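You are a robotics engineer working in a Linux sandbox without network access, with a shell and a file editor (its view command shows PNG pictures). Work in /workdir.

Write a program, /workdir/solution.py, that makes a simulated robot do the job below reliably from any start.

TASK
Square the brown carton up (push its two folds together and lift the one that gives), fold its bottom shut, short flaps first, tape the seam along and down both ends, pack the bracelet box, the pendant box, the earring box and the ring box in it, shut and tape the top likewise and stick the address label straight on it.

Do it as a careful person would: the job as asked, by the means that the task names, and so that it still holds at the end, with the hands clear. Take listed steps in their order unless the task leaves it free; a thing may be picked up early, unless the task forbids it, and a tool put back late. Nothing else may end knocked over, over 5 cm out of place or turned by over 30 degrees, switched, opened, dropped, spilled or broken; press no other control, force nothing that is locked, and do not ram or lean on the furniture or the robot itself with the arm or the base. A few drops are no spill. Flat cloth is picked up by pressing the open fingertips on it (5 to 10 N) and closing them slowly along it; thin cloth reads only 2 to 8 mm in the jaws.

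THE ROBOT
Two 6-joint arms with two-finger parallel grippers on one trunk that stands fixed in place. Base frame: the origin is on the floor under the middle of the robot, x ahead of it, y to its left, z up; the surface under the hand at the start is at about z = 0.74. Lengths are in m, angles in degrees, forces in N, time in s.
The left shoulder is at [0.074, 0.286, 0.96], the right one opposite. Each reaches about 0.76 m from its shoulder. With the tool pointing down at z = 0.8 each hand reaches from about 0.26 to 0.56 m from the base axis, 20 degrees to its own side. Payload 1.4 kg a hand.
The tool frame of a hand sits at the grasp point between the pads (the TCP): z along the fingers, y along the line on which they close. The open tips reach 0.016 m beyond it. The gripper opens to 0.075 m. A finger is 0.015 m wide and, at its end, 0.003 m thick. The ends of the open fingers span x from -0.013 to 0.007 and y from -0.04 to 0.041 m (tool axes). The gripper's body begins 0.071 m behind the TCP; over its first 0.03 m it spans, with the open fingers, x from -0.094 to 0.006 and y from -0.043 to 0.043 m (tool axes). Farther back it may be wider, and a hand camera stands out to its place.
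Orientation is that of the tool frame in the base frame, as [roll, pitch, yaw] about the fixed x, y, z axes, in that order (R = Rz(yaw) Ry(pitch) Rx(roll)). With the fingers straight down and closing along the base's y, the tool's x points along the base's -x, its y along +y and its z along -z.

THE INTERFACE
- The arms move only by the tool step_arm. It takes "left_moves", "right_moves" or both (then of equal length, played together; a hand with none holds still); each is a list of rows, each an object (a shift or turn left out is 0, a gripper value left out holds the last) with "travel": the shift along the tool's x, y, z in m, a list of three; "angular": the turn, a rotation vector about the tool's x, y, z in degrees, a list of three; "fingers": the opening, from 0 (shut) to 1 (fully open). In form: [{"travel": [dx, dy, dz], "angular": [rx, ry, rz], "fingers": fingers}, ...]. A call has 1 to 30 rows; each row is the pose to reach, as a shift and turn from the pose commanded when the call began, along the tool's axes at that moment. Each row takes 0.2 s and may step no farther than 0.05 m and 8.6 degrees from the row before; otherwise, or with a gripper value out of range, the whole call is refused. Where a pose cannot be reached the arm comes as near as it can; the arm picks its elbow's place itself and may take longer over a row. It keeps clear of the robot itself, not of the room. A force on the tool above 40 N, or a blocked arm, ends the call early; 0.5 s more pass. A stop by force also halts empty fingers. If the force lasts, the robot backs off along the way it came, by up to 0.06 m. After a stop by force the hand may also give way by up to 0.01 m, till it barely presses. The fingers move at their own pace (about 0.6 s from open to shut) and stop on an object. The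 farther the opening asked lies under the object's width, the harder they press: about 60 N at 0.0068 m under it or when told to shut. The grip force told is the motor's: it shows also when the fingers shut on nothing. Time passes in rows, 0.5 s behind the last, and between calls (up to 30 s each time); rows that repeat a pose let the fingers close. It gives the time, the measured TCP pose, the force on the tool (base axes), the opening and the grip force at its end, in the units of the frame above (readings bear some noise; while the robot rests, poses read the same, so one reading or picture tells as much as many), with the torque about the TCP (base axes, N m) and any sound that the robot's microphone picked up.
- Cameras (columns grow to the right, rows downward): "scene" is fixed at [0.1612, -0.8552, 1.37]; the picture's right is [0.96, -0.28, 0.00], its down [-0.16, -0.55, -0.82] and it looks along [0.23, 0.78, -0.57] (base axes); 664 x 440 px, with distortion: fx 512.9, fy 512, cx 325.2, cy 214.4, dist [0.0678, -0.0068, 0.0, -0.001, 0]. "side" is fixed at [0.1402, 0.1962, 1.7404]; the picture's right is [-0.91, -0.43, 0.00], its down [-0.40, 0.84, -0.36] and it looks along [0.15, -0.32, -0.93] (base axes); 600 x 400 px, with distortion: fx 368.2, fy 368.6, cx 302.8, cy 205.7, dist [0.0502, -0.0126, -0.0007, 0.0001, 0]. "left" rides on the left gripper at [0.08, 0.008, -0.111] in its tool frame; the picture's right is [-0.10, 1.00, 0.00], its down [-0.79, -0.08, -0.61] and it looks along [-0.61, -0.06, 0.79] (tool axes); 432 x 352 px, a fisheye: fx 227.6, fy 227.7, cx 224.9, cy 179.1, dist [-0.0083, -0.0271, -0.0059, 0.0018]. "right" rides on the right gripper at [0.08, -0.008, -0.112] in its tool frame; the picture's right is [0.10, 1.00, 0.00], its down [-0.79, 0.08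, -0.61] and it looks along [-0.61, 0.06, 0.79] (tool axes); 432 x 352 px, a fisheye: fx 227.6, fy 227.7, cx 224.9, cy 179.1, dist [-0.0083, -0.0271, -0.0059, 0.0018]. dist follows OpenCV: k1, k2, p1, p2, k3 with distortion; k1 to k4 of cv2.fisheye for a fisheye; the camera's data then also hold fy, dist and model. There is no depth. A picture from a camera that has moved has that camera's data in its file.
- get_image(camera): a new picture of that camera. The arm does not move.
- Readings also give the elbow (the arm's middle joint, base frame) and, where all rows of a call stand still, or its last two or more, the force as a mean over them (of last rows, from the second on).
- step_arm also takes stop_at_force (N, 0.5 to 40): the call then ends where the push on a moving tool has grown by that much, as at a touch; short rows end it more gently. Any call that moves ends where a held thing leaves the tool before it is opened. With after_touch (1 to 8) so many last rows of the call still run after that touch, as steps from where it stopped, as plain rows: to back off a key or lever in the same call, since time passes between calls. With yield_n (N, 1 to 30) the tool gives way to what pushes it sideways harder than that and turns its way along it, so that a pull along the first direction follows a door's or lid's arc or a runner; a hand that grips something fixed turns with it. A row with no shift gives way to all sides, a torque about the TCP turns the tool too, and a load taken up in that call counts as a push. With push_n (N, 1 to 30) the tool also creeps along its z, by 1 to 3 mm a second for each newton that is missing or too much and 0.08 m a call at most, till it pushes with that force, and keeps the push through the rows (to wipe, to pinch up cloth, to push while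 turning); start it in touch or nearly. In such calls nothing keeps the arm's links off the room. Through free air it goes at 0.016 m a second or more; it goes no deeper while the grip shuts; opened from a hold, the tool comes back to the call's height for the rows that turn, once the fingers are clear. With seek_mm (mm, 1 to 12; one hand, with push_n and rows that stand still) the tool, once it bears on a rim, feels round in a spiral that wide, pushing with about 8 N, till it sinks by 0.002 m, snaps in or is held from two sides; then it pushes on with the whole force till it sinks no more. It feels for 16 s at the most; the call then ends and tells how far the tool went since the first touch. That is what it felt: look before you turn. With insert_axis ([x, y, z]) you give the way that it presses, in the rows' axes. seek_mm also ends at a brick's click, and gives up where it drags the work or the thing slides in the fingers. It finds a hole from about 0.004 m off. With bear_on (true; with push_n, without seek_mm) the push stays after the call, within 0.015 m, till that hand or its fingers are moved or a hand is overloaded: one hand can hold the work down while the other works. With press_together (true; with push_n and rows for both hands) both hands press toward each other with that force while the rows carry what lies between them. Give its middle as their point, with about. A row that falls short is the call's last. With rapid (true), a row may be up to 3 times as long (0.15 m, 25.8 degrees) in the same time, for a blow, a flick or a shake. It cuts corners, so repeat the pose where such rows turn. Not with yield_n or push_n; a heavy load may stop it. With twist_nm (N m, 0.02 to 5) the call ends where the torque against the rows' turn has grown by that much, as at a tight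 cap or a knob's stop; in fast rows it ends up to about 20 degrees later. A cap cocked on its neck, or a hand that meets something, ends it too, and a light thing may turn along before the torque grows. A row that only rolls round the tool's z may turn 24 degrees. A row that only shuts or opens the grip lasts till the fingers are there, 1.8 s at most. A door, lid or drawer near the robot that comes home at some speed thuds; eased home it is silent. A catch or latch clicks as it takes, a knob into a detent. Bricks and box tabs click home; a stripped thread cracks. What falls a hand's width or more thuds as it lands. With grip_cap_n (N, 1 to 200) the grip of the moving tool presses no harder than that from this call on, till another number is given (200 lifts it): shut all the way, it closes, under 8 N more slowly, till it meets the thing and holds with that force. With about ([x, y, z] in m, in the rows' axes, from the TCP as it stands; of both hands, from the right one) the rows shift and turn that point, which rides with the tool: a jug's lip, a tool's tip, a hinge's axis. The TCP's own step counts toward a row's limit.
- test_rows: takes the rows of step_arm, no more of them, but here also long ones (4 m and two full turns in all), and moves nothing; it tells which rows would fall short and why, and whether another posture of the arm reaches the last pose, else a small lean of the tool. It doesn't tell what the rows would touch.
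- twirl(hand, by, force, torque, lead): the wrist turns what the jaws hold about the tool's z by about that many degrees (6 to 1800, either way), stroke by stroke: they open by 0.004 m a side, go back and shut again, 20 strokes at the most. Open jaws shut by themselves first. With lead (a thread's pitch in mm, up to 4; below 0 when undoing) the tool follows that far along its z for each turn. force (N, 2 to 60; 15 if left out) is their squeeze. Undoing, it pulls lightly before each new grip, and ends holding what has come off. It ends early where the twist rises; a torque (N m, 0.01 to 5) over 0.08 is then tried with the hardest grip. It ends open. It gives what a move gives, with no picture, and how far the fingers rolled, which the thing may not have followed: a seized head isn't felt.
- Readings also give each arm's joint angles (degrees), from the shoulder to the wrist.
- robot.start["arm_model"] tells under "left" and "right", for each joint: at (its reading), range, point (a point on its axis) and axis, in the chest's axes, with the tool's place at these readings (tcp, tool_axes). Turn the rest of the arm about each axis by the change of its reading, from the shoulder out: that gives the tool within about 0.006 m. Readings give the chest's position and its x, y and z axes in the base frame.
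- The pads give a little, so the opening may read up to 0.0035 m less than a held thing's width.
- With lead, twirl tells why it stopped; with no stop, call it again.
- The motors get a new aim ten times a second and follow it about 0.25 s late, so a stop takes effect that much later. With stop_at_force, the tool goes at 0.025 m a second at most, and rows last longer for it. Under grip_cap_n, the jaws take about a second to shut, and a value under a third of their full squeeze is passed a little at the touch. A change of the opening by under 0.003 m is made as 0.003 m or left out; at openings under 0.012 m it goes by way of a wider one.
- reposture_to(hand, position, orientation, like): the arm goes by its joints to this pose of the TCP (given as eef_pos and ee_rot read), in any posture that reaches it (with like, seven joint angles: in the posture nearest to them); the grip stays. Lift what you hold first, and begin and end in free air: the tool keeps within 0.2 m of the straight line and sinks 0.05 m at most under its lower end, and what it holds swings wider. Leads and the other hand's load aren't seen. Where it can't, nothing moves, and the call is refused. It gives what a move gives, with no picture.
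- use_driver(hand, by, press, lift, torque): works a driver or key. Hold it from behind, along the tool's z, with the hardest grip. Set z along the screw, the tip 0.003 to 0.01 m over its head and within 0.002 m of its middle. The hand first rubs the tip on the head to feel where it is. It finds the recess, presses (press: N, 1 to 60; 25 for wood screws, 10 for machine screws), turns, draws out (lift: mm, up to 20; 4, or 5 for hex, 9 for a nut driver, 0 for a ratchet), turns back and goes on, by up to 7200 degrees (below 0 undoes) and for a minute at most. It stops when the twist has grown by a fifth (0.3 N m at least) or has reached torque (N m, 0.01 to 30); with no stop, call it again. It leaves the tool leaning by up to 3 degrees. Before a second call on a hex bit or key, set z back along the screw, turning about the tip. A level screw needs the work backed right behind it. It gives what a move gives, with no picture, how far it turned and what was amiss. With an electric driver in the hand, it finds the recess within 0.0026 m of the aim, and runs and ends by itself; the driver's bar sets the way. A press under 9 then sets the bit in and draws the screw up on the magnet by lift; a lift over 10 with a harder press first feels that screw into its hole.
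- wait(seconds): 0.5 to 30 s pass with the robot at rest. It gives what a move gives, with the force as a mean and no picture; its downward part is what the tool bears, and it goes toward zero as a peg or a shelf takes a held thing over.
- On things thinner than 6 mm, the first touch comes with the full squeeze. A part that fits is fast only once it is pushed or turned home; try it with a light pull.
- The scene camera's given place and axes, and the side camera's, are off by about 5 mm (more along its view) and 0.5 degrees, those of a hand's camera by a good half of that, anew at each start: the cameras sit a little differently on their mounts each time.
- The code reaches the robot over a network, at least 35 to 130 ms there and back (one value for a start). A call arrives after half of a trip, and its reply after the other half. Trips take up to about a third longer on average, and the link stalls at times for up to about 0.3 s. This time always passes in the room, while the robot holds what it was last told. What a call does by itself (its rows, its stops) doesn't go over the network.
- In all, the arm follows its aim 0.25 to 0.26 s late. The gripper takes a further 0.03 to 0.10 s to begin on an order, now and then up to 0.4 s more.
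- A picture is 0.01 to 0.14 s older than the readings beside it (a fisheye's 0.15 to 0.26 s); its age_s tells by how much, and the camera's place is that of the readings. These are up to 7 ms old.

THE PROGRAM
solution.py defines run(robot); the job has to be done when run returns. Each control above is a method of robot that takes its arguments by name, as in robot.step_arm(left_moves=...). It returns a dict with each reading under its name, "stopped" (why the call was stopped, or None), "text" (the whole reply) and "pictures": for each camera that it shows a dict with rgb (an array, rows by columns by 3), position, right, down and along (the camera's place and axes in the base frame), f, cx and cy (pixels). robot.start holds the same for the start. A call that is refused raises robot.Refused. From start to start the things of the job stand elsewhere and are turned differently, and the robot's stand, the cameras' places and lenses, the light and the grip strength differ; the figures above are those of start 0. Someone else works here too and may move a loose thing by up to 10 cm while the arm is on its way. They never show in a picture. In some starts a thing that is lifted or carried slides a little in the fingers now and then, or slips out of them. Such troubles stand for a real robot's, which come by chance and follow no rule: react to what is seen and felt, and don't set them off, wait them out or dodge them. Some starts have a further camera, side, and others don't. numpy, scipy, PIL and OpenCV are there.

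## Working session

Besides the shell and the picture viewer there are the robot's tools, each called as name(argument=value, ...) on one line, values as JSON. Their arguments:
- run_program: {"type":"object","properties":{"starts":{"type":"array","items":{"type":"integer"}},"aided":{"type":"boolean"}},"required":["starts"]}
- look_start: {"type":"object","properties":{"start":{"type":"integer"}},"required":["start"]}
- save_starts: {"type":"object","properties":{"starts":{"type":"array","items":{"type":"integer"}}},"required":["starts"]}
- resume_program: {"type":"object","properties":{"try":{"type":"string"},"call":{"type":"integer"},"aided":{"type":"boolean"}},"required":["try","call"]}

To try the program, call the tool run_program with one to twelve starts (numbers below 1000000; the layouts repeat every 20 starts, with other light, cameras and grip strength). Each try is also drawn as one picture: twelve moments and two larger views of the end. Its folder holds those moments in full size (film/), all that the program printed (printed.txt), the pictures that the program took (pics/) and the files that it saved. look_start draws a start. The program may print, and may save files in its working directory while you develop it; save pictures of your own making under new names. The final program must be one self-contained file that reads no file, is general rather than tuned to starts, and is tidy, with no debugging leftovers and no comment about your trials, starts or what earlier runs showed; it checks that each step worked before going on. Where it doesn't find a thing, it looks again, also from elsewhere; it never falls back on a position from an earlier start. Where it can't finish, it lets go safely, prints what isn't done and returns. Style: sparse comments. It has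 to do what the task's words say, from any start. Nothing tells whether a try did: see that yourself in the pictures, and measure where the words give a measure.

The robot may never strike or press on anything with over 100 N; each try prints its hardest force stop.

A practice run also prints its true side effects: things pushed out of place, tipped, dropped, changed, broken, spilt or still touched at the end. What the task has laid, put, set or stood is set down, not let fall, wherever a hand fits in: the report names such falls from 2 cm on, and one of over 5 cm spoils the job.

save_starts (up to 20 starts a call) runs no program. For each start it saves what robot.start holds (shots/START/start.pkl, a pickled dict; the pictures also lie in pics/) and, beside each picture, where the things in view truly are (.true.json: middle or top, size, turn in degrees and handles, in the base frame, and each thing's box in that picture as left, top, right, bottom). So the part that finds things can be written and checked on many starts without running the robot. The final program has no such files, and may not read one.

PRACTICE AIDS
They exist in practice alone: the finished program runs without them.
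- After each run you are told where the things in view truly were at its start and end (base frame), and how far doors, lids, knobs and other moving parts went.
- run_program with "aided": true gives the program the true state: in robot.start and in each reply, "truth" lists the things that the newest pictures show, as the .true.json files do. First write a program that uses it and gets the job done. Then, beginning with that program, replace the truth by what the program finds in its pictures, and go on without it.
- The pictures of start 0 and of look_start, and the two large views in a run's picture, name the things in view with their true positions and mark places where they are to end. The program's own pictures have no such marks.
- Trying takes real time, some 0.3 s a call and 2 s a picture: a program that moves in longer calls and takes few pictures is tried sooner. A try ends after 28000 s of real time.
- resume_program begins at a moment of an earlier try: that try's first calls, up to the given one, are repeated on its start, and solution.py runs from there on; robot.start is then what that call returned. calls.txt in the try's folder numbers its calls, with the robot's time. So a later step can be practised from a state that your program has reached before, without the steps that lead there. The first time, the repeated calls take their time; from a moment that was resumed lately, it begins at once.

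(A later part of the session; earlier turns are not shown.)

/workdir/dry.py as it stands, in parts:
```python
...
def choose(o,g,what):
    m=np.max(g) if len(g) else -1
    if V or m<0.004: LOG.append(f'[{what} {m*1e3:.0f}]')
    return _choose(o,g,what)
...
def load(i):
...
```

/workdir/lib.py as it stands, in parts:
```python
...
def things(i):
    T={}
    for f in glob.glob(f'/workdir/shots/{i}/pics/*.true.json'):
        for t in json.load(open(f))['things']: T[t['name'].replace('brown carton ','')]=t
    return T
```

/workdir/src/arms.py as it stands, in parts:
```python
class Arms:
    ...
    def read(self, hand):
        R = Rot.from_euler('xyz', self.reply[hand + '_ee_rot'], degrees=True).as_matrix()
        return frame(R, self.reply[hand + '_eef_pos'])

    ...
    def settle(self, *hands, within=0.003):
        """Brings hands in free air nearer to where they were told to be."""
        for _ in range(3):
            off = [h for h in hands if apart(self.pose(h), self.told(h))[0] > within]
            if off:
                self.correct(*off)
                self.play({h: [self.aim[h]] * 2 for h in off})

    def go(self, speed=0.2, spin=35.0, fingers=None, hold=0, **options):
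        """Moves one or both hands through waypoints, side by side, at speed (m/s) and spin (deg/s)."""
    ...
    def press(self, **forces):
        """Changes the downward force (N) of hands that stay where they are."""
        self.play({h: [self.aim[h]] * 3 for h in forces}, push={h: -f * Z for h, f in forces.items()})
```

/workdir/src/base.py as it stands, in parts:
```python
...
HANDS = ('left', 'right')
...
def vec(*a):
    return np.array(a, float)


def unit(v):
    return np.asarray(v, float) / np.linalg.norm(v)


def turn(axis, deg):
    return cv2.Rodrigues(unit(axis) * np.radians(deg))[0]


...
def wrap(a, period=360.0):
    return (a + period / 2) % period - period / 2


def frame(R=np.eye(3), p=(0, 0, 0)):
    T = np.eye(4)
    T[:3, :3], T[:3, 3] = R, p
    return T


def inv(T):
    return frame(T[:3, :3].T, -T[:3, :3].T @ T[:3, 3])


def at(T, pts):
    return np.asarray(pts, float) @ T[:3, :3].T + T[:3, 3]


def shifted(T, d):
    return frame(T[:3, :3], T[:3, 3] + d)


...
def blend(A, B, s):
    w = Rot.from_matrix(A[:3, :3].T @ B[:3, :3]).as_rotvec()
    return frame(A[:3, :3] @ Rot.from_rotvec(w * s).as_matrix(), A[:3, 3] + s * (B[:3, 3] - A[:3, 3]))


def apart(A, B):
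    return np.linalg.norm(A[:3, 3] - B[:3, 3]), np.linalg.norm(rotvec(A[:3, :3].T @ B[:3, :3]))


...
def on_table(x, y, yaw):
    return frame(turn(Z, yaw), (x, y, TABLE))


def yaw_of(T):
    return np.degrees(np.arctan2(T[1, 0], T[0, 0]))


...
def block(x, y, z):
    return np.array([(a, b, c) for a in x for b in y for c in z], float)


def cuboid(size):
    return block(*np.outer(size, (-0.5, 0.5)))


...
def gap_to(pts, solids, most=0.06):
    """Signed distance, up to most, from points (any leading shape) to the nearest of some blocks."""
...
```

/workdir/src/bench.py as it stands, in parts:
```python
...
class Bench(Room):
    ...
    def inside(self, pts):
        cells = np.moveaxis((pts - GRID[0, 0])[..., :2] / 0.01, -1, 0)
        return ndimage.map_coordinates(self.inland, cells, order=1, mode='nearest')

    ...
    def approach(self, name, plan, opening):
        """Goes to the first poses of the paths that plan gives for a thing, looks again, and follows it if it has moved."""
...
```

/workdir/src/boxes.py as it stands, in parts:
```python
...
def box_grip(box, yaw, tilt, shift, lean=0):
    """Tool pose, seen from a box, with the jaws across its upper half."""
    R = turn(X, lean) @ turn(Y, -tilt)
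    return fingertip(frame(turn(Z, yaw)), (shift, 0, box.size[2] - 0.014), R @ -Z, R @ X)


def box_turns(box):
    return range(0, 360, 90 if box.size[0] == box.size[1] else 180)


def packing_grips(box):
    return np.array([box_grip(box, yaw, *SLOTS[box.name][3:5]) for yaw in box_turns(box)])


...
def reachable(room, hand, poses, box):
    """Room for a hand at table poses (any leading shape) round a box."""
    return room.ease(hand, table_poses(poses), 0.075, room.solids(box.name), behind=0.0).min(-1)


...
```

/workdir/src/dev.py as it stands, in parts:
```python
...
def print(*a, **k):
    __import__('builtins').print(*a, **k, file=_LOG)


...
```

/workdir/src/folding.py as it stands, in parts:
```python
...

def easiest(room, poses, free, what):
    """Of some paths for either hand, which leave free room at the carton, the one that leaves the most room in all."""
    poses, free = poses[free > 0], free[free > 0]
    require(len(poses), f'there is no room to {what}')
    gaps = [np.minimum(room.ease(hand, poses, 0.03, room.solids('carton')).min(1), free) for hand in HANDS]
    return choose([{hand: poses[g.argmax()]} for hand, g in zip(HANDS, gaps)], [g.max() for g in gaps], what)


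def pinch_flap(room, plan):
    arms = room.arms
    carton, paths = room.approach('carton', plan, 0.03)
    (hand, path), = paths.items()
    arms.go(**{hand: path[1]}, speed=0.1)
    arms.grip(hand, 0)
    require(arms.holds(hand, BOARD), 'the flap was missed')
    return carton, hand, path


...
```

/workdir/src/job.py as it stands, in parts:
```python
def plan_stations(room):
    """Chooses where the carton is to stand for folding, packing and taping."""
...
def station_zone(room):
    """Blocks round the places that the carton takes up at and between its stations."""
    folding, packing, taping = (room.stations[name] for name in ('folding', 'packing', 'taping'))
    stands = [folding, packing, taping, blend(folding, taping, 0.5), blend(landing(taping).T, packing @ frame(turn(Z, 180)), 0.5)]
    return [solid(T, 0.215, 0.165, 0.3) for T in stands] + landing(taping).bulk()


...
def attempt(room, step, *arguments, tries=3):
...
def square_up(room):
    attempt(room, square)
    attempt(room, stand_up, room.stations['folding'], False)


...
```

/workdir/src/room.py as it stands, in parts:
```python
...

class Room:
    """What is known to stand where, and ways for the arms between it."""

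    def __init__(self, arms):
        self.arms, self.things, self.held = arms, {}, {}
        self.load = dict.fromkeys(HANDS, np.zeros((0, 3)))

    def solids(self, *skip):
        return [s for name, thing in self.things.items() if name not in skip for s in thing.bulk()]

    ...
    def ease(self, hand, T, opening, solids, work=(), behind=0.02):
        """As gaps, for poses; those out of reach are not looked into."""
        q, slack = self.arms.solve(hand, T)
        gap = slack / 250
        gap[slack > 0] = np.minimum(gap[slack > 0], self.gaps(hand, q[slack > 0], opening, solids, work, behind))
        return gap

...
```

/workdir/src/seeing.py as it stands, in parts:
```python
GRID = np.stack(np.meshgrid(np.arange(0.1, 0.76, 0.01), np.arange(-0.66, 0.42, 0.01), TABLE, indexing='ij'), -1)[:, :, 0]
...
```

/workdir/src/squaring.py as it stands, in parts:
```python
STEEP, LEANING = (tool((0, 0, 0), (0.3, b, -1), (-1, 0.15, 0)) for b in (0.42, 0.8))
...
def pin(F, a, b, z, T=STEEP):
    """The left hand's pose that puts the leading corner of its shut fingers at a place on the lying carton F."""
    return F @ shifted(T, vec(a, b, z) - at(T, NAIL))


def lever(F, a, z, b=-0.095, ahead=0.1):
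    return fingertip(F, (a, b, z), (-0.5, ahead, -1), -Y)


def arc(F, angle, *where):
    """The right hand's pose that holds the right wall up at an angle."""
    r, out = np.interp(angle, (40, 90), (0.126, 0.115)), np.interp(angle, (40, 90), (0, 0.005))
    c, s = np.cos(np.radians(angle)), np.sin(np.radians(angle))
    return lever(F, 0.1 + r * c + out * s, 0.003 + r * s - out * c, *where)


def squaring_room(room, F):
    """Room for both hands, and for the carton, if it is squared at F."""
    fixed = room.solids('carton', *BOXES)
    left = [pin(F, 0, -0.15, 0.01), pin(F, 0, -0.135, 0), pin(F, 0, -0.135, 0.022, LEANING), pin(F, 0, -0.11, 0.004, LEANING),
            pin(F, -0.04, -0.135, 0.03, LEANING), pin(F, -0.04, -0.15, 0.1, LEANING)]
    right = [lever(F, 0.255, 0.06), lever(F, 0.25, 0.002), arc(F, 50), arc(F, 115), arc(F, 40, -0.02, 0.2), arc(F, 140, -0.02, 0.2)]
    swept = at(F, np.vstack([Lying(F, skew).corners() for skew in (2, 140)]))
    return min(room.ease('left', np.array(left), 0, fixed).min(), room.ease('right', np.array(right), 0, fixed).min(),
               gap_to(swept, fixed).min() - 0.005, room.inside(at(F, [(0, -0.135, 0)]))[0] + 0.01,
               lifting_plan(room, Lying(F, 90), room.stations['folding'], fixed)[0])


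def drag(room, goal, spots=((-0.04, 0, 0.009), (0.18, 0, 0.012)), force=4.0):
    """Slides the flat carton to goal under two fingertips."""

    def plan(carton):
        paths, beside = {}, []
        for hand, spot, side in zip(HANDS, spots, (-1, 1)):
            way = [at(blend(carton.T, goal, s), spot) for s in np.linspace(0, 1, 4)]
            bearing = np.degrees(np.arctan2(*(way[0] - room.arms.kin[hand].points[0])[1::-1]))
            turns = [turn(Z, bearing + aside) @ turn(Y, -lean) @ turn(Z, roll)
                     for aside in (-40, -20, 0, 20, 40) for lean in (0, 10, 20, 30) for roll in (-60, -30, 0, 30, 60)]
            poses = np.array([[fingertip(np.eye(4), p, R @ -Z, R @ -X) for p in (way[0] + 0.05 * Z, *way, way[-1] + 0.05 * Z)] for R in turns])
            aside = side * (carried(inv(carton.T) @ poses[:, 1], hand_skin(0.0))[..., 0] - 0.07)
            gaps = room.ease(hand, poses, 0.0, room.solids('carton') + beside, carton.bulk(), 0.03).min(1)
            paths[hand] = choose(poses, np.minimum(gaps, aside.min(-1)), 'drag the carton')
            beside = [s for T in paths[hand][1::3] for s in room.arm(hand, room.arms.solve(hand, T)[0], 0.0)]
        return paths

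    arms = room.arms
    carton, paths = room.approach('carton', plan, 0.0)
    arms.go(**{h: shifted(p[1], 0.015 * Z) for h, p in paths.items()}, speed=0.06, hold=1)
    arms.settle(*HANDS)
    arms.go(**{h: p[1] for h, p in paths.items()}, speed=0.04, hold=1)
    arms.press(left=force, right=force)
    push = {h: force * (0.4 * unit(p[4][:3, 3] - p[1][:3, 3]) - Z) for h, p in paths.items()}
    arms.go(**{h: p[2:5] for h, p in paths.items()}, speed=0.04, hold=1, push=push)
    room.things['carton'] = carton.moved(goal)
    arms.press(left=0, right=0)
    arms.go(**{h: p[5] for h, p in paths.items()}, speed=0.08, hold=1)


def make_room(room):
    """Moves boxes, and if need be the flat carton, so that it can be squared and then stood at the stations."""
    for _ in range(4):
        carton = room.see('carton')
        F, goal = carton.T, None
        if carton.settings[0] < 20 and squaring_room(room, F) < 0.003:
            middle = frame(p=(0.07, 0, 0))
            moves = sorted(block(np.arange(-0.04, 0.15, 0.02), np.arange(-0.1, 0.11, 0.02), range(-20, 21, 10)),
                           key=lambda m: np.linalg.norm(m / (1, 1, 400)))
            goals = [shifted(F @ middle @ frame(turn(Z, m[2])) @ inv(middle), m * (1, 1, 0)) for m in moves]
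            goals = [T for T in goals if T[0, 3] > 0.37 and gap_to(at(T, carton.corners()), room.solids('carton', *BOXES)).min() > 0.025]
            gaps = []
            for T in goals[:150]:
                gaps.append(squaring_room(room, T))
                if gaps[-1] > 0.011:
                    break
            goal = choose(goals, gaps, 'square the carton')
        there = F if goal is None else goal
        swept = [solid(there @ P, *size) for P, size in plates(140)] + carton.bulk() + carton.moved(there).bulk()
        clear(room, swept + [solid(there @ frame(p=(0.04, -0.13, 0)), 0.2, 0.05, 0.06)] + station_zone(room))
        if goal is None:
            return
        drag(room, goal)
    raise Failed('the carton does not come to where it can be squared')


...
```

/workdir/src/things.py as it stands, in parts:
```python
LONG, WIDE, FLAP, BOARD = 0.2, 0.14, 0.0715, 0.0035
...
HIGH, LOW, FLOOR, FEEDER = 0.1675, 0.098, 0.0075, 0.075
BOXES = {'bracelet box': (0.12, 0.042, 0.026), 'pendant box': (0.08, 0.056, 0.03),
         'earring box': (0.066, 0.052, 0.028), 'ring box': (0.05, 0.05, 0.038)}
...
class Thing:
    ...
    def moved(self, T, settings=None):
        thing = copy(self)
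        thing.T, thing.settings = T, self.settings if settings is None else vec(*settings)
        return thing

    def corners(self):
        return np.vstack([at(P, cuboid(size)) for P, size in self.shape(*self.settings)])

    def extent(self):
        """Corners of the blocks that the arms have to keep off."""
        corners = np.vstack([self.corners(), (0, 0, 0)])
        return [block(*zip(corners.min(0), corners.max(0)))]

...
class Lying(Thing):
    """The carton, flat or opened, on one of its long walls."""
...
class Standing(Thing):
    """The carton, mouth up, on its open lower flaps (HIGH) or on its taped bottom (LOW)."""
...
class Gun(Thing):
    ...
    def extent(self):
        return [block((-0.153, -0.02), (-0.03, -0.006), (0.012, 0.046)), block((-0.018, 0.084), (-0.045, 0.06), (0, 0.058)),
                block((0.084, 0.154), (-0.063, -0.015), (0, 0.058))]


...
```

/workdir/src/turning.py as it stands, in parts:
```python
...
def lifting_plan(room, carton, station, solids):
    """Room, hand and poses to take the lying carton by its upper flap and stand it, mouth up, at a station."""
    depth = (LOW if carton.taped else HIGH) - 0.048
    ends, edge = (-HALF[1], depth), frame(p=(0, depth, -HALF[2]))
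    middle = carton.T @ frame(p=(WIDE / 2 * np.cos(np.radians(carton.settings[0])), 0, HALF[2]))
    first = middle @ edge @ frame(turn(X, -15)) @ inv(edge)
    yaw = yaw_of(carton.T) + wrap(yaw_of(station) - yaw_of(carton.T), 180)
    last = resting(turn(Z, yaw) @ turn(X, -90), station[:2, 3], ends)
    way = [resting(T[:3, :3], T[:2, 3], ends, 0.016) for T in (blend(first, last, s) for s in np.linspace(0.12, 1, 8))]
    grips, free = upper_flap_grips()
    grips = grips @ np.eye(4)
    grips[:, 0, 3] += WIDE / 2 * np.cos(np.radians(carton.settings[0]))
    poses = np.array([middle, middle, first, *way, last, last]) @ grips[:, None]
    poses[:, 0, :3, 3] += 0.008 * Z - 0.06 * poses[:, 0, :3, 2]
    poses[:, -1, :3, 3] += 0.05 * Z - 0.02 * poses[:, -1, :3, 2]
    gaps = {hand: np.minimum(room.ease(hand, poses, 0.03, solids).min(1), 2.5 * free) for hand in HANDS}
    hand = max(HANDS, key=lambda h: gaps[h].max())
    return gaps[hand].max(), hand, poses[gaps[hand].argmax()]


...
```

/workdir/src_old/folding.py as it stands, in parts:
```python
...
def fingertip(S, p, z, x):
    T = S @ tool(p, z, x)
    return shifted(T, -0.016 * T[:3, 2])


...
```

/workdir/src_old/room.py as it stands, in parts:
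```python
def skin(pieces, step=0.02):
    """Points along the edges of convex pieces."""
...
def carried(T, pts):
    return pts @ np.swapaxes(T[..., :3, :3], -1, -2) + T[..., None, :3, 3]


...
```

```bash
cd /workdir && python3 - <<'E'
import re
p='src/turning.py'; s=open(p).read()
s=s.replace("""    grips = grips @ np.eye(4)
    grips[:, 0, 3] += WIDE / 2 * np.cos(np.radians(carton.settings[0]))
    poses = np.array([middle, middle, first, *way, last, last]) @ grips[:, None]
    poses[:, 0, :3, 3] += 0.008 * Z - 0.06 * poses[:, 0, :3, 2]
""","""    grips = frame(p=X * WIDE / 2 * np.cos(np.radians(carton.settings[0]))) @ grips
    poses = np.array([first, first, first, *way, last, last]) @ grips[:, None]
    poses[:, :2, :3, 3] = (middle @ grips)[:, None, :3, 3]
    poses[:, 0, :3, 3] += 0.008 * Z - 0.06 * (middle @ grips)[:, :3, 2]
""")
open(p,'w').write(s)
p='src/squaring.py'; s=open(p).read()
s=s.replace("room.stations['folding'], fixed)[0])","room.stations['packing'], fixed)[0])")
open(p,'w').write(s)
p='src/job.py'; s=open(p).read()
s=s.replace("attempt(room, stand_up, room.stations['folding'], False)","attempt(room, stand_up, room.stations['packing'], False)")
open(p,'w').write(s)
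E
cat > t.py <<'E'
import sys; sys.argv=['x']; __name__='m'; exec(open('dry.py').read())
for i in range(20):
    room=load(i); t0=time.time()
    try: plan_stations(room)
    except Failed as e: print(i,e); continue
    F=room.things['carton'].T; fixed=room.solids('carton',*BOXES)
    print(i,F[:2,3].round(2),round(yaw_of(F)),*[T[:2,3].round(2) for T in room.stations.values()],'lift',[round(lifting_plan(room,Lying(shifted(F,dx*X),90),room.stations['packing'],fixed)[0]*1e3) for dx in (0,max(0.445-F[0,3],0))],'sq',round(squaring_room(room,F)*1e3),round(squaring_room(room,shifted(F,max(0.445-F[0,3],0)*X))*1e3),f'{time.time()-t0:.1f}s')
E
python3 t.py
```

```text
0 [ 0.32 -0.18] -82 [ 0.39 -0.15] [ 0.4  -0.15] [ 0.4  -0.17] lift [-15, 10] sq -72 -26 0.3s
1 [ 0.48 -0.1 ] -118 [ 0.4  -0.16] [ 0.42 -0.14] [ 0.43 -0.19] lift [20, 20] sq -24 -24 0.3s
2 [ 0.32 -0.08] -108 [ 0.39 -0.15] [ 0.4  -0.15] [ 0.4  -0.17] lift [-23, 10] sq -80 -21 0.3s
3 [ 0.35 -0.16] -97 [ 0.39 -0.15] [ 0.4  -0.15] [ 0.4  -0.17] lift [-4, 15] sq -64 0 0.3s
4 [ 0.36 -0.13] -99 [ 0.38 -0.15] [ 0.4  -0.15] [ 0.4  -0.17] lift [-4, 15] sq -62 -1 0.3s
5 [ 0.46 -0.12] -81 [ 0.39 -0.15] [ 0.41 -0.15] [ 0.43 -0.17] lift [14, 14] sq 14 14 0.3s
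6 [ 0.46 -0.02] -90 [ 0.39 -0.15] [ 0.41 -0.15] [ 0.43 -0.15] lift [-9, -9] sq -9 -9 0.3s
7 [ 0.34 -0.14] -98 [ 0.39 -0.15] [ 0.4  -0.15] [ 0.4  -0.17] lift [-7, 14] sq -69 -2 0.3s
8 [ 0.42 -0.17] -90 [ 0.39 -0.15] [ 0.4  -0.15] [ 0.4  -0.17] lift [4, 11] sq -20 -2 0.3s
9 [ 0.38 -0.04] -99 [ 0.39 -0.15] [ 0.4  -0.15] [ 0.4  -0.13] lift [-23, -15] sq -51 -15 0.3s
10 [ 0.34 -0.16] -94 [ 0.37 -0.17] [ 0.39 -0.15] [ 0.4  -0.17] lift [-9, 13] sq -66 1 0.3s
11 [ 0.42 -0.17] -90 [ 0.39 -0.15] [ 0.4  -0.15] [ 0.4  -0.17] lift [4, 11] sq -20 -2 0.3s
12 [ 0.4  -0.07] -79 [ 0.39 -0.15] [ 0.4  -0.15] [ 0.38 -0.15] lift [-2, 8] sq -28 -18 0.3s
13 [ 0.32 -0.07] -90 [ 0.39 -0.15] [ 0.4  -0.15] [ 0.4  -0.15] lift [-15, 11] sq -77 -9 0.3s
14 [ 0.33 -0.2 ] -88 [ 0.39 -0.15] [ 0.4  -0.15] [ 0.4  -0.17] lift [-13, 12] sq -69 -2 0.3s
15 [ 0.37 -0.06] -87 [ 0.39 -0.15] [ 0.4  -0.15] [ 0.39 -0.16] lift [-3, 10] sq -48 -5 0.3s
16 [ 0.36 -0.17] -90 [ 0.39 -0.17] [ 0.39 -0.15] [ 0.4  -0.17] lift [-7, 11] sq -52 -5 0.3s
17 [ 0.47 -0.13] -91 [ 0.39 -0.15] [ 0.41 -0.15] [ 0.43 -0.17] lift [18, 18] sq 10 10 0.3s
18 [ 0.37 -0.05] -107 [ 0.39 -0.13] [ 0.4  -0.13] [ 0.39 -0.11] lift [-41, 2] sq -56 -21 0.3s
19 [ 0.45 -0.12] -83 [ 0.39 -0.15] [ 0.41 -0.15] [ 0.43 -0.17] lift [12, 12] sq -2 -2 0.3s
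```

```bash
cd /workdir && cat > t.py <<'E'
import sys; sys.argv=['x']; __name__='m'; exec(open('dry.py').read())
def comps(room,F,fixed):
    left = [pin(F, 0, -0.15, 0.01), pin(F, 0, -0.135, 0), pin(F, 0, -0.135, 0.022, LEANING), pin(F, 0, -0.11, 0.004, LEANING),
            pin(F, -0.04, -0.135, 0.03, LEANING), pin(F, -0.04, -0.15, 0.1, LEANING)]
    right = [lever(F, 0.255, 0.06), lever(F, 0.25, 0.002), arc(F, 50), arc(F, 115), arc(F, 40, -0.02, 0.2), arc(F, 140, -0.02, 0.2)]
    swept = at(F, np.vstack([Lying(F, skew).corners() for skew in (2, 140)]))
    return (room.ease('left', np.array(left), 0, fixed)*1e3).astype(int), (room.ease('right', np.array(right), 0, fixed)*1e3).astype(int),int(1e3*(gap_to(swept, fixed).min() - 0.005)), int(1e3*(room.inside(at(F, [(0, -0.135, 0)]))[0] + 0.01)),int(1e3*lifting_plan(room, Lying(F, 90), room.stations['packing'], fixed)[0])
for i in range(20):
    room=load(i); plan_stations(room)
    F=room.things['carton'].T; fixed=room.solids('carton',*BOXES); F=shifted(F,max(0.445-F[0,3],0)*X)
    g=room.things['tape gun'].T; l=room.things['label'].T
    print(i,F[:2,3].round(2),round(yaw_of(F)),*comps(room,F,fixed),'gun',g[:2,3].round(2),round(yaw_of(g)),'lab',l[:2,3].round(2),round(yaw_of(l)))
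room=load(17); plan_stations(room)
for yaw in (-110,-100,-90,-80,-70):
    print(yaw)
    for x in (0.41,0.43,0.45,0.47,0.49,0.51):
        print('  ',x,*[f"{min(min(c[0]),min(c[1]),c[4]):4d}" for c in [comps(room,on_table(x,y,yaw),[]) for y in np.arange(-0.22,0.03,0.02)]])
E
python3 t.py
```

```text
0 [ 0.44 -0.18] -82 [19 19  5 13  6 19] [  2 -25  19  19  19  19] 10 136 9 gun [ 0.39 -0.5 ] 10 lab [0.5  0.12] 11
1 [ 0.48 -0.1 ] -118 [19 19 19 19 19 19] [ 19 -24  19  19  19  19] 4 84 19 gun [ 0.49 -0.43] 15 lab [0.6  0.13] 11
2 [ 0.44 -0.08] -108 [10 19  2  9 14 19] [ 19 -21  19  19  19  19] 9 171 10 gun [ 0.37 -0.46] 14 lab [0.49 0.14] -3
3 [ 0.44 -0.16] -97 [10 19  0  5  5 17] [19  4 19 19 19 19] 14 136 15 gun [ 0.42 -0.51] 2 lab [0.53 0.12] 19
4 [ 0.44 -0.13] -99 [ 9 19  0  5  6 17] [19 13 19 19 19 19] 0 86 15 gun [ 0.44 -0.49] -8 lab [0.53 0.01] 8
5 [ 0.46 -0.12] -81 [19 19 17 19 17 19] [19 19 19 19 19 19] 24 49 14 gun [ 0.55 -0.49] 7 lab [0.62 0.12] 29
6 [ 0.46 -0.02] -90 [19 19 13 19 19 19] [19 19 19 19 19 19] 9 54 -9 gun [ 0.5  -0.37] 5 lab [0.6  0.18] -1
7 [ 0.44 -0.14] -98 [ 9 19  0  5  5 17] [19 -2 19 19 19 19] 4 216 14 gun [ 0.41 -0.46] 3 lab [0.5  0.06] -1
8 [ 0.44 -0.17] -90 [15 19  3  6  3 18] [19 -2 19 19 19 19] 9 84 10 gun [ 0.45 -0.52] 5 lab [0.55 0.03] 1
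9 [ 0.44 -0.04] -99 [ 9 19  0  5  6 17] [19 -2 19 19 19 19] 9 136 -15 gun [ 0.38 -0.4 ] -2 lab [0.48 0.2 ] 1
10 [ 0.44 -0.16] -94 [12 19  1  5  3 17] [19 15 19 19 19 19] 0 135 12 gun [ 0.43 -0.56] 18 lab [0.51 0.01] -3
11 [ 0.44 -0.17] -90 [15 19  3  6  3 18] [19 -2 19 19 19 19] 9 84 10 gun [ 0.45 -0.52] 6 lab [0.55 0.04] 0
12 [ 0.44 -0.07] -79 [19 19  7 13  8 19] [  6 -17  19  19  19  19] -7 137 8 gun [ 0.44 -0.38] 17 lab [0.51 0.21] 0
13 [ 0.44 -0.07] -90 [15 19  3  6  3 18] [19 -9 19 19 19 19] 9 196 10 gun [ 0.36 -0.42] 4 lab [0.45 0.14] 0
14 [ 0.44 -0.2 ] -88 [17 19  4  7  3 19] [19 -2 19 19 19 19] 9 135 11 gun [ 0.46 -0.55] -10 lab [0.49 0.08] -22
15 [ 0.44 -0.06] -87 [19 19  5  8  3 19] [19 -5 19 19 19 19] 9 142 10 gun [ 0.39 -0.43] 21 lab [0.48 0.19] -19
16 [ 0.44 -0.17] -90 [15 19  3  6  3 18] [19 -5 19 19 19 19] 9 135 10 gun [ 0.4  -0.52] 5 lab [0.49 0.03] 0
17 [ 0.47 -0.13] -91 [19 19 15 19 19 19] [19 19 19 19 19 19] 10 58 18 gun [ 0.51 -0.49] 20 lab [0.64 0.1 ] 2
18 [ 0.44 -0.05] -107 [ 9 19  2  8 13 19] [ 19 -20  19  19  19  19] -16 179 1 gun [ 0.44 -0.34] 5 lab [0.51 0.22] 6
19 [ 0.45 -0.12] -83 [19 19  8 15  9 19] [19 -2 19 19 19 19] 28 39 11 gun [ 0.5  -0.45] 5 lab [0.62 0.13] 7
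-110
   0.41  -37  -37  -37  -37  -37  -37  -37  -37  -37  -37  -37  -37  -37
   0.43  -37  -37  -37  -37  -37  -37  -37  -37  -37  -37  -37  -37  -37
   0.45  -24  -24  -24  -24  -24  -24  -24  -24  -24  -24  -24  -24  -24
   0.47   -8   -8   -8   -8   -8   -8   -8   -8   -8   -8   -8   -8   -8
   0.49    6    6    6    6    6    6    6    6    6    6    6    6    6
   0.51   19   19   19   19   19   19   19   19   19   19   19   19   19
-100
   0.41  -32  -32  -32  -32  -32  -32  -32  -32  -32  -37  -50  -71  -85
   0.43  -12  -12  -12  -12  -12  -12  -12  -12  -14  -28  -47  -54  -55
   0.45    5    5    5    5    5    5    5    0  -11  -18  -34  -31  -30
   0.47   16   16   16   16   16   16   16   10    0  -11  -11  -11   -9
   0.49   19   19   19   19   19   19   19   17   10    1    6    6    9
   0.51   19   19   19   19   19   19   19   19   17   18   18   18   18
-90
   0.41  -25  -25  -25  -25  -25  -25  -25  -25  -25  -25  -25  -25  -42
   0.43   -5   -5   -5   -5   -5   -5   -5   -5   -5   -5  -14  -22  -42
   0.45    8    8    8    8    8    8    8    8    8    3  -13  -17  -37
   0.47   16   18   18   18   18   18   18   18   15    7   -7  -14  -28
   0.49   -3   19   19   19   19   19   19   19   19   13    0  -13  -17
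   0.51  -26   19   19   19   19   19   19   19   19   19    8   -2  -12
-80
   0.41  -90  -26  -16  -16  -16  -16  -16  -16  -16  -16  -16  -16  -16
   0.43  -96  -32   -2   -2   -2   -2   -2   -2   -2   -2   -2   -2   -2
   0.45 -105  -41   10   10   10   10   10   10   10   10   10    6    6
   0.47 -118  -55    5   16   16   16   16   16   16   16   16   12    6
   0.49 -134  -71  -11   19   19   19   19   19   19   19   19   19    9
   0.51 -154  -92  -33   19   19   19   19   19   19   19   19   19   14
-70
   0.41 -275 -205 -137  -72  -18  -18  -18  -18  -18  -18  -18  -18  -18
   0.43 -282 -212 -144  -78  -15   -4   -4   -4   -4   -4   -4   -4   -4
   0.45 -291 -221 -153  -88  -25    9    9    9    9    9    9    9    9
   0.47 -303 -233 -165 -100  -37   17   17   17   17   17   17   17   17
   0.49 -317 -247 -179 -114  -51  -30  -16   -5    3    9   13   15   15
   0.51 -334 -263 -196 -130 -106  -91  -77  -66  -57  -51  -47  -45  -45
```

```bash
cd /workdir && python3 - <<'E'
p='src/squaring.py'; s=open(p).read()
a=s.index("def drag("); b=s.index("def make_room")
s=s[:a]+'''def drag(room, goal, force=8.0):
    """Slides the flat carton to goal under the open fingertips of one hand."""

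    def plan(carton):
        turns = [turn(Z, bearing) @ turn(Y, lean) for bearing in range(0, 360, 15) for lean in (-25, -12, 0, 12, 25)]
        grips = np.array([fingertip(np.eye(4), (a, 0, 0.009), R @ -Z, R @ -X) for a in (0.04, 0.07, 0.1) for R in turns])
        poses = np.array([blend(carton.T, goal, s) for s in (0, 0, 0.33, 0.67, 1, 1)]) @ grips[:, None]
        poses[:, (0, -1), 2, 3] += 0.05
        return easiest(room, poses, 0.012 - np.abs(grips[:, 0, 3] - 0.07) / 20, 'drag the carton', 0.075)

    arms = room.arms
    carton, paths = room.approach('carton', plan, 0.075)
    (hand, path), = paths.items()
    arms.go(**{hand: shifted(path[1], 0.015 * Z)}, speed=0.06, hold=1)
    arms.settle(hand)
    arms.go(**{hand: path[1]}, speed=0.04, hold=1)
    arms.press(**{hand: force})
    arms.go(**{hand: path[2:5]}, speed=0.04, hold=1, push={hand: force * (0.4 * unit(path[4][:3, 3] - path[1][:3, 3]) - Z)})
    room.things['carton'] = carton.moved(goal)
    arms.press(**{hand: 0})
    arms.go(**{hand: path[5]}, speed=0.08, hold=1)


'''+s[b:]
s=s.replace("""            moves = sorted(block(np.arange(-0.04, 0.15, 0.02), np.arange(-0.1, 0.11, 0.02), range(-20, 21, 10)),
                           key=lambda m: np.linalg.norm(m / (1, 1, 400)))
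            goals = [shifted(F @ middle @ frame(turn(Z, m[2])) @ inv(middle), m * (1, 1, 0)) for m in moves]
            goals = [T for T in goals if T[0, 3] > 0.37 and gap_to(at(T, carton.corners()), room.solids('carton', *BOXES)).min() > 0.025]
            gaps = []
            for T in goals[:150]:
                gaps.append(squaring_room(room, T))
                if gaps[-1] > 0.011:
                    break
            goal = choose(goals, gaps, 'square the carton')
""","""            goals = np.array([on_table(*g) for g in block((0.45, 0.465, 0.48), np.arange(-0.22, 0, 0.015), range(-105, -74, 5))])
            goals = goals[gap_to(carried(goals, skin(carton.extent())), room.solids('carton', *BOXES)).min(-1) > 0.012]
            gaps = vec(*[squaring_room(room, T) for T in goals])
            cost = [np.hypot(*apart(F, T) / vec(40, 8000)) for T in goals]
            goal = choose(goals, np.minimum(gaps, 0.012) - cost + 0.004, 'square the carton')
""").replace("            middle = frame(p=(0.07, 0, 0))\n","")
open(p,'w').write(s)
p='src/folding.py'; s=open(p).read()
a=s.index("def easiest("); b=s.index("def pinch_flap")
ez=s[a:b]; s=s[:a]+s[b:]
open(p,'w').write(s)
ez=ez.replace("free, what):","free, what, opening=0.03):").replace("poses, 0.03, room","poses, opening, room")
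p='src/room.py'; s=open(p).read()
s=s.replace("class Room:",ez+"class Room:")
open(p,'w').write(s)
E
(python3 dry.py 17 0 1 2 > /tmp/d1.txt 2>&1 & python3 dry.py 12 18 9 6 > /tmp/d2.txt 2>&1; wait); cat /tmp/d1.txt /tmp/d2.txt
```

```text
17 [ 0.47 -0.13] sim 74s cpu 2s [ 0.39 -0.15] [ 0.41 -0.15] [ 0.43 -0.17] [move the bracelet box -29] <square: there is no room to move the bracelet box> FAILED square the carton up
0 [ 0.32 -0.18] sim 924s cpu 36s [ 0.39 -0.15] [ 0.4  -0.15] [ 0.4  -0.17] relay:bra[0.41 0.23] relay:ear[0.26 0.02] drag:car[ 0.45 -0.09] relay:bra[ 0.26 -0.23] relay:pen[0.26 0.15] !stick:r-16
1 [ 0.48 -0.1 ] sim 86s cpu 5s [ 0.4  -0.16] [ 0.42 -0.14] [ 0.43 -0.19] drag:car[ 0.48 -0.07] [move the earring box -28] <square: there is no room to move the earring box> FAILED square the carton up
2 [ 0.32 -0.08] sim 29s cpu 6s [ 0.39 -0.15] [ 0.4  -0.15] [ 0.4  -0.17] [move the bracelet box -5] <square: there is no room to move the bracelet box> FAILED square the carton up
12 [ 0.4  -0.07] sim 926s cpu 35s [ 0.39 -0.15] [ 0.4  -0.15] [ 0.38 -0.15] relay:bra[0.31 0.15] drag:car[ 0.48 -0.03] relay:pen[0.33 0.18] relay:ear[0.33 0.17] relay:rin[0.26 0.05] [fold a flap 1] !stick:r-18
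18 [ 0.37 -0.05] sim 29s cpu 2s [ 0.39 -0.13] [ 0.4  -0.13] [ 0.39 -0.11] [square the carton -1] [move the bracelet box -87] <square: there is no room to move the bracelet box> FAILED square the carton up
9 [ 0.38 -0.04] sim 29s cpu 7s [ 0.39 -0.15] [ 0.4  -0.15] [ 0.4  -0.13] [move the bracelet box -7] <square: there is no room to move the bracelet box> FAILED square the carton up
6 [ 0.46 -0.02] sim 301s cpu 10s [ 0.39 -0.15] [ 0.41 -0.15] [ 0.43 -0.15] [move the earring box -3] relay:ear[0.36 0.28] drag:car[ 0.45 -0.03] [take the tape gun -48] <tape: there is no room to take the tape gun> FAILED tape the bottom
```

```bash
cd /workdir && cat >> dry.py <<'E'
def top(room,zone=(),dots=(),text='',S=420):
    im=np.full((int(0.7*S),int(1.15*S),3),60,np.uint8)
    px=lambda p:np.round(np.stack([(0.48-p[...,1])*S,(0.78-p[...,0])*S],-1)).astype(np.int32)
    for p in GRID[room.inland>0]: cv2.circle(im,tuple(px(p).tolist()),3,(170,170,170),-1)
    for T,h in zone: cv2.polylines(im,[cv2.convexHull(px(at(inv(T),cuboid(2*h))))],True,(0,200,255),1)
    col={'carton':(60,110,170),'tape gun':(0,0,220),'feeder':(30,30,30),'label':(255,255,255),'bracelet box':(40,130,0),'pendant box':(160,40,20),'earring box':(220,240,250),'ring box':(60,20,130)}
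    for n in col:
        if n in room.things:
            for e in room.things[n].extent(): cv2.fillConvexPoly(im,cv2.convexHull(px(at(room.things[n].T,e))),col[n])
    for p in dots: cv2.circle(im,tuple(px(p).tolist()),1,(255,0,255),-1)
    for y in (0.3,-0.3):
        cv2.circle(im,tuple(px(vec(0.06,y)).tolist()),int(0.475*S),(0,255,0),1)
    cv2.putText(im,text,(5,20),0,0.6,(255,255,255),2); return im
E
cat > t.py <<'E'
import sys; sys.argv=['x']; __name__='m'; exec(open('dry.py').read())
ims=[]
for i in range(20):
    room=load(i); plan_stations(room); ims.append(top(room,station_zone(room),text=str(i),S=330))
cv2.imwrite('v/a.png',np.vstack([np.hstack(ims[k:k+4]) for k in range(0,20,4)]))
E
python3 t.py
```

```text
(no output)
```

View /workdir/v/a.png

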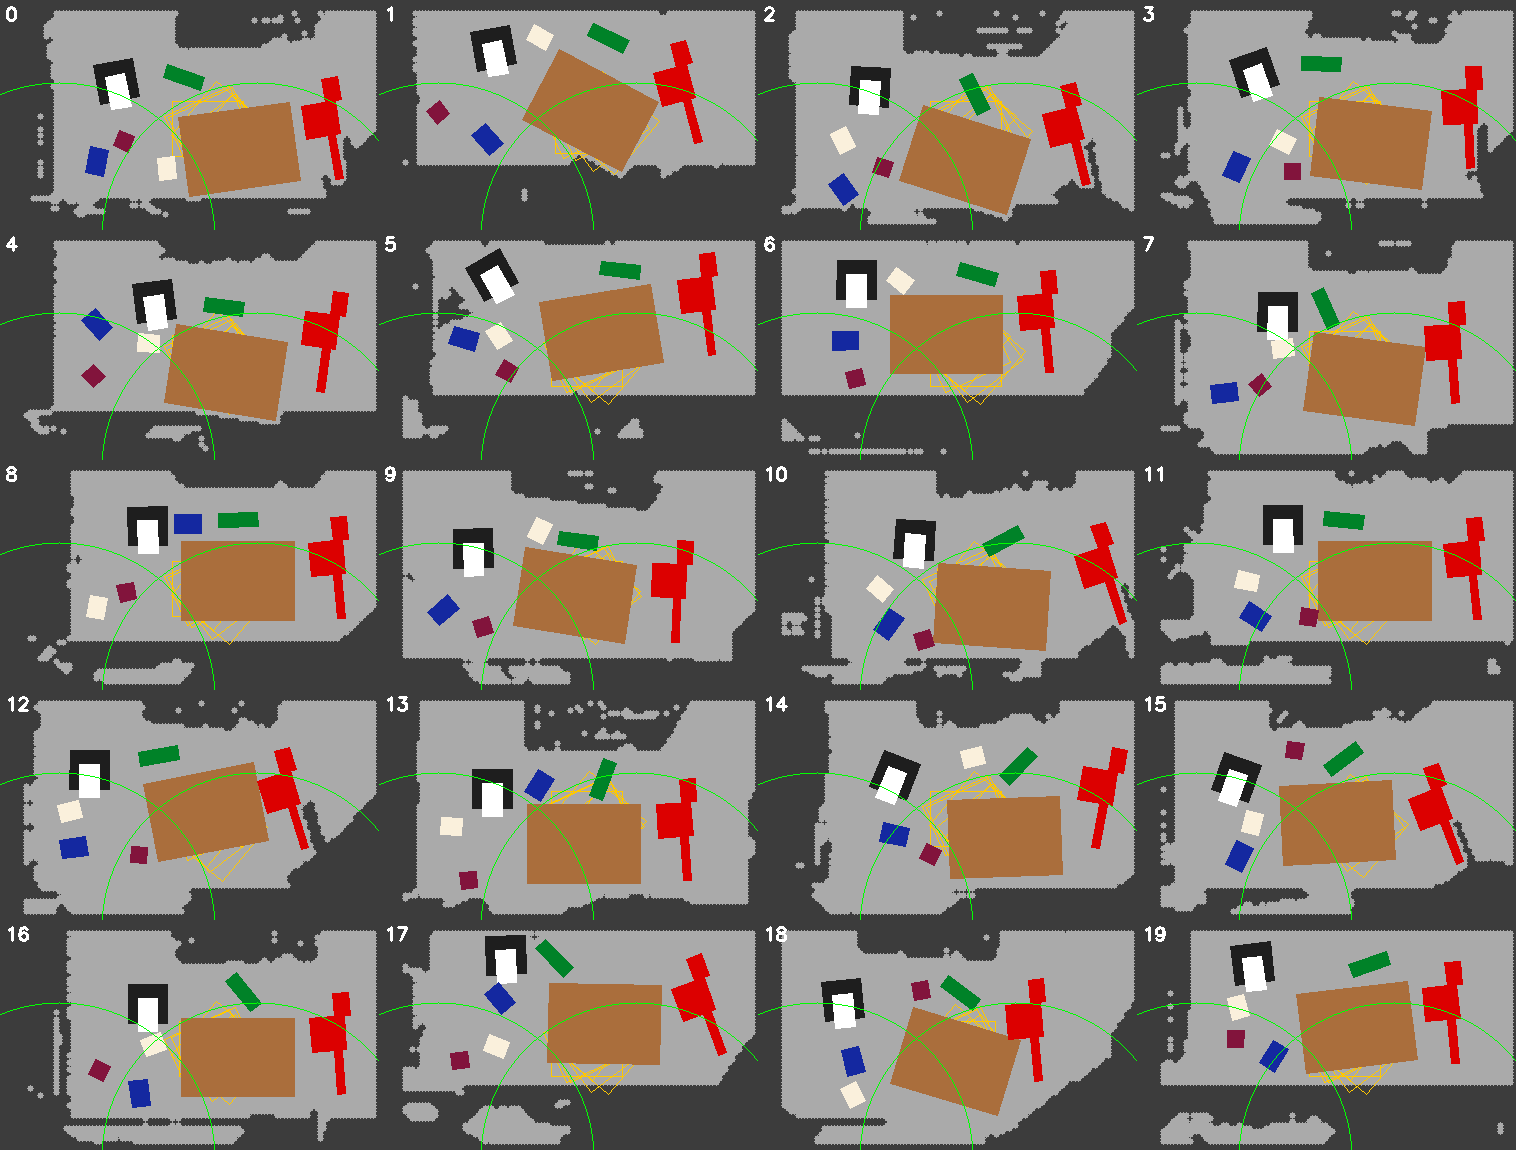

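```bash
cd /workdir && cat > t.py <<'E'
import sys; sys.argv=['x']; __name__='m'; exec(open('dry.py').read())
def best(room,box,hand):
    shifts = np.unique(np.clip((-0.04,-0.02, 0, 0.02,0.04), *max(box.size[0] / 2 - 0.016, 0) * vec(-1, 1)))
    holds = [(yaw, tilt, shift,lean) for yaw in box_turns(box) for tilt in range(-55, 56, 5) for shift in shifts for lean in (0,-10,10,-20,20,-30,30,-40,40)]
    picks = np.array([box.T @ box_grip(box, *h) for h in holds])
    g=np.minimum(reachable(room,hand,picks,box),0.01)-np.array([abs(h[3])/40000+abs(h[1])/100000+abs(h[2])/100 for h in holds]); h=holds[g.argmax()]
    return f'{g.max()*1e3:4.0f}'+(f'({h[1]},{h[2]*1e3:.0f},{h[3]})' if g.max()>0 else '')
for i in range(20):
    room=load(i); plan_stations(room); flat=room.things['carton']
    for n in BOXES:
        b=room.things[n]
        if b.T[0,3]<0.5: continue
        room.things['carton']=flat; a=[best(room,b,h) for h in HANDS]
        room.things['carton']=Standing(room.stations['packing'],LOW); c=[best(room,b,h) for h in HANDS]
        print(i,n[:4],b.T[:2,3].round(2),round(wrap(yaw_of(b.T),180)),'flat',*a,'| standing',*c,'| pack',round(1e3*reachable(room,'right',b.T@packing_grips(b),b).max()))
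E
python3 t.py
```

```text
0 brac [ 0.55 -0.08] 70 flat   10(0,0,20)   10(-20,0,0) | standing    3(-20,40,-20)   -3 | pack -38
1 brac [ 0.66 -0.21] 64 flat -263    9(-35,0,10) | standing -263    9(-35,0,10) | pack -103
1 earr [ 0.67 -0.01] 61 flat   -4    9(-45,17,10) | standing   -4    9(-50,17,0) | pack -238
3 brac [ 0.59 -0.08] 88 flat    3(25,20,20)   10(0,0,-10) | standing    3(25,20,20)   10(0,0,-10) | pack -38
4 brac [ 0.55 -0.2 ] 83 flat   -2   10(0,0,0) | standing   -3    9(20,-40,0) | pack -20
5 brac [ 0.66 -0.25] 84 flat -187    9(-10,-20,20) | standing -187   10(0,0,-20) | pack -226
6 brac [ 0.65 -0.18] 74 flat  -98   10(15,0,-10) | standing  -98   10(15,0,-10) | pack -105
6 earr [0.63 0.05] 53 flat    4(10,17,-20)    6(-45,0,0) | standing    9(5,0,-20)   10(-50,0,0) | pack -167
7 brac [ 0.54 -0.09] 24 flat    9(-40,20,10)   10(-15,0,0) | standing   -4  -12 | pack -245
8 brac [ 0.6  -0.24] -88 flat   -8   10(0,0,10) | standing   -8   10(0,0,-10) | pack -79
8 pend [ 0.59 -0.09] -90 flat    4(-15,20,-30)   10(0,0,-10) | standing   -2   10(-15,0,10) | pack -61
9 brac [ 0.54 -0.12] 82 flat    0(-35,40,-10)   10(10,0,10) | standing    9(20,-40,10)    5(-35,-40,-10) | pack -36
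9 earr [ 0.57 -0.01] -26 flat   10(-30,0,0)   10(25,0,0) | standing   10(-30,0,0)   10(25,0,0) | pack -48
10 brac [ 0.54 -0.26] -62 flat   -2   10(0,0,0) | standing  -38   10(-5,40,0) | pack -41
11 brac [ 0.6  -0.14] 84 flat   -2   10(0,0,-10) | standing   -4   10(25,0,0) | pack -22
12 brac [0.58 0.  ] -80 flat    9(-30,-20,-10)   10(0,0,-20) | standing    9(-30,-20,-10)   10(0,0,-20) | pack -161
13 brac [ 0.51 -0.2 ] -20 flat    9(-45,20,0)   10(0,0,0) | standing  -24   -6 | pack -91
14 brac [ 0.55 -0.31] -44 flat  -60   10(-5,0,0) | standing  -62   10(5,0,-10) | pack -45
14 earr [ 0.58 -0.17] -76 flat   -3   10(0,0,-10) | standing  -15    8(25,-17,10) | pack -72
15 brac [ 0.57 -0.14] -53 flat    9(-45,20,0)   10(10,0,0) | standing    9(-45,20,10)   10(-25,0,0) | pack -4
15 ring [0.6 0. ] -8 flat   10(-35,0,0)   10(-40,0,0) | standing   10(-35,0,0)   10(-40,0,0) | pack -58
16 brac [ 0.56 -0.26] 39 flat -162   10(-10,0,0) | standing -162   10(-15,-20,0) | pack -88
17 brac [ 0.67 -0.05] 44 flat   -2   10(-45,0,0) | standing   -2    9(-50,-20,0) | pack -151
17 pend [0.54 0.12] 40 flat   10(10,0,0)   10(-40,0,0) | standing   10(10,0,0)   10(-40,0,0) | pack -245
18 brac [ 0.56 -0.13] 53 flat   -0   10(-15,0,0) | standing   -5   10(-20,0,-10) | pack -87
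18 ring [ 0.57 -0.01] 10 flat   10(-35,0,0)   10(-25,0,0) | standing   10(-25,0,-10)   10(15,0,-10) | pack -95
19 brac [ 0.65 -0.22] -71 flat  -23   10(0,0,-20) | standing  -23   10(0,0,20) | pack -187
19 earr [0.52 0.18] 15 flat   10(-20,0,0)    7(-45,-17,-10) | standing   10(-20,0,0)    7(-45,-17,-10) | pack -170
```

```bash
cd /workdir && cat > t.py <<'E'
import sys; sys.argv=['x']; __name__='m'; exec(open('dry.py').read())
ims=[]
_fp=free_places
def free_places(room,box,zone=()):
    p,e=_fp(room,box,zone); global LAST; LAST=(box,zone,p,e); return p,e
for i in (17,1,2,18,9,6):
    room=load(i); plan_stations(room)
    try: make_room(room)
    except Failed as e: print(i,e)
    box,zone,p,e=LAST
    im=top(room,zone,p[:,:3,3],f'{i} {box.name}',S=440)
    for q in p[e>0.008]: cv2.circle(im,(int((0.48-q[1,3])*440),int((0.78-q[0,3])*440)),3,(0,255,0),-1)
    ims.append(im)
cv2.imwrite('v/a.png',np.vstack([np.hstack(ims[k:k+3]) for k in range(0,6,3)]))
E
python3 t.py
```

```text
Traceback (most recent call last):
  File "/workdir/t.py", line 10, in <module>
    box,zone,p,e=LAST
                 ^^^^
NameError: name 'LAST' is not defined
```

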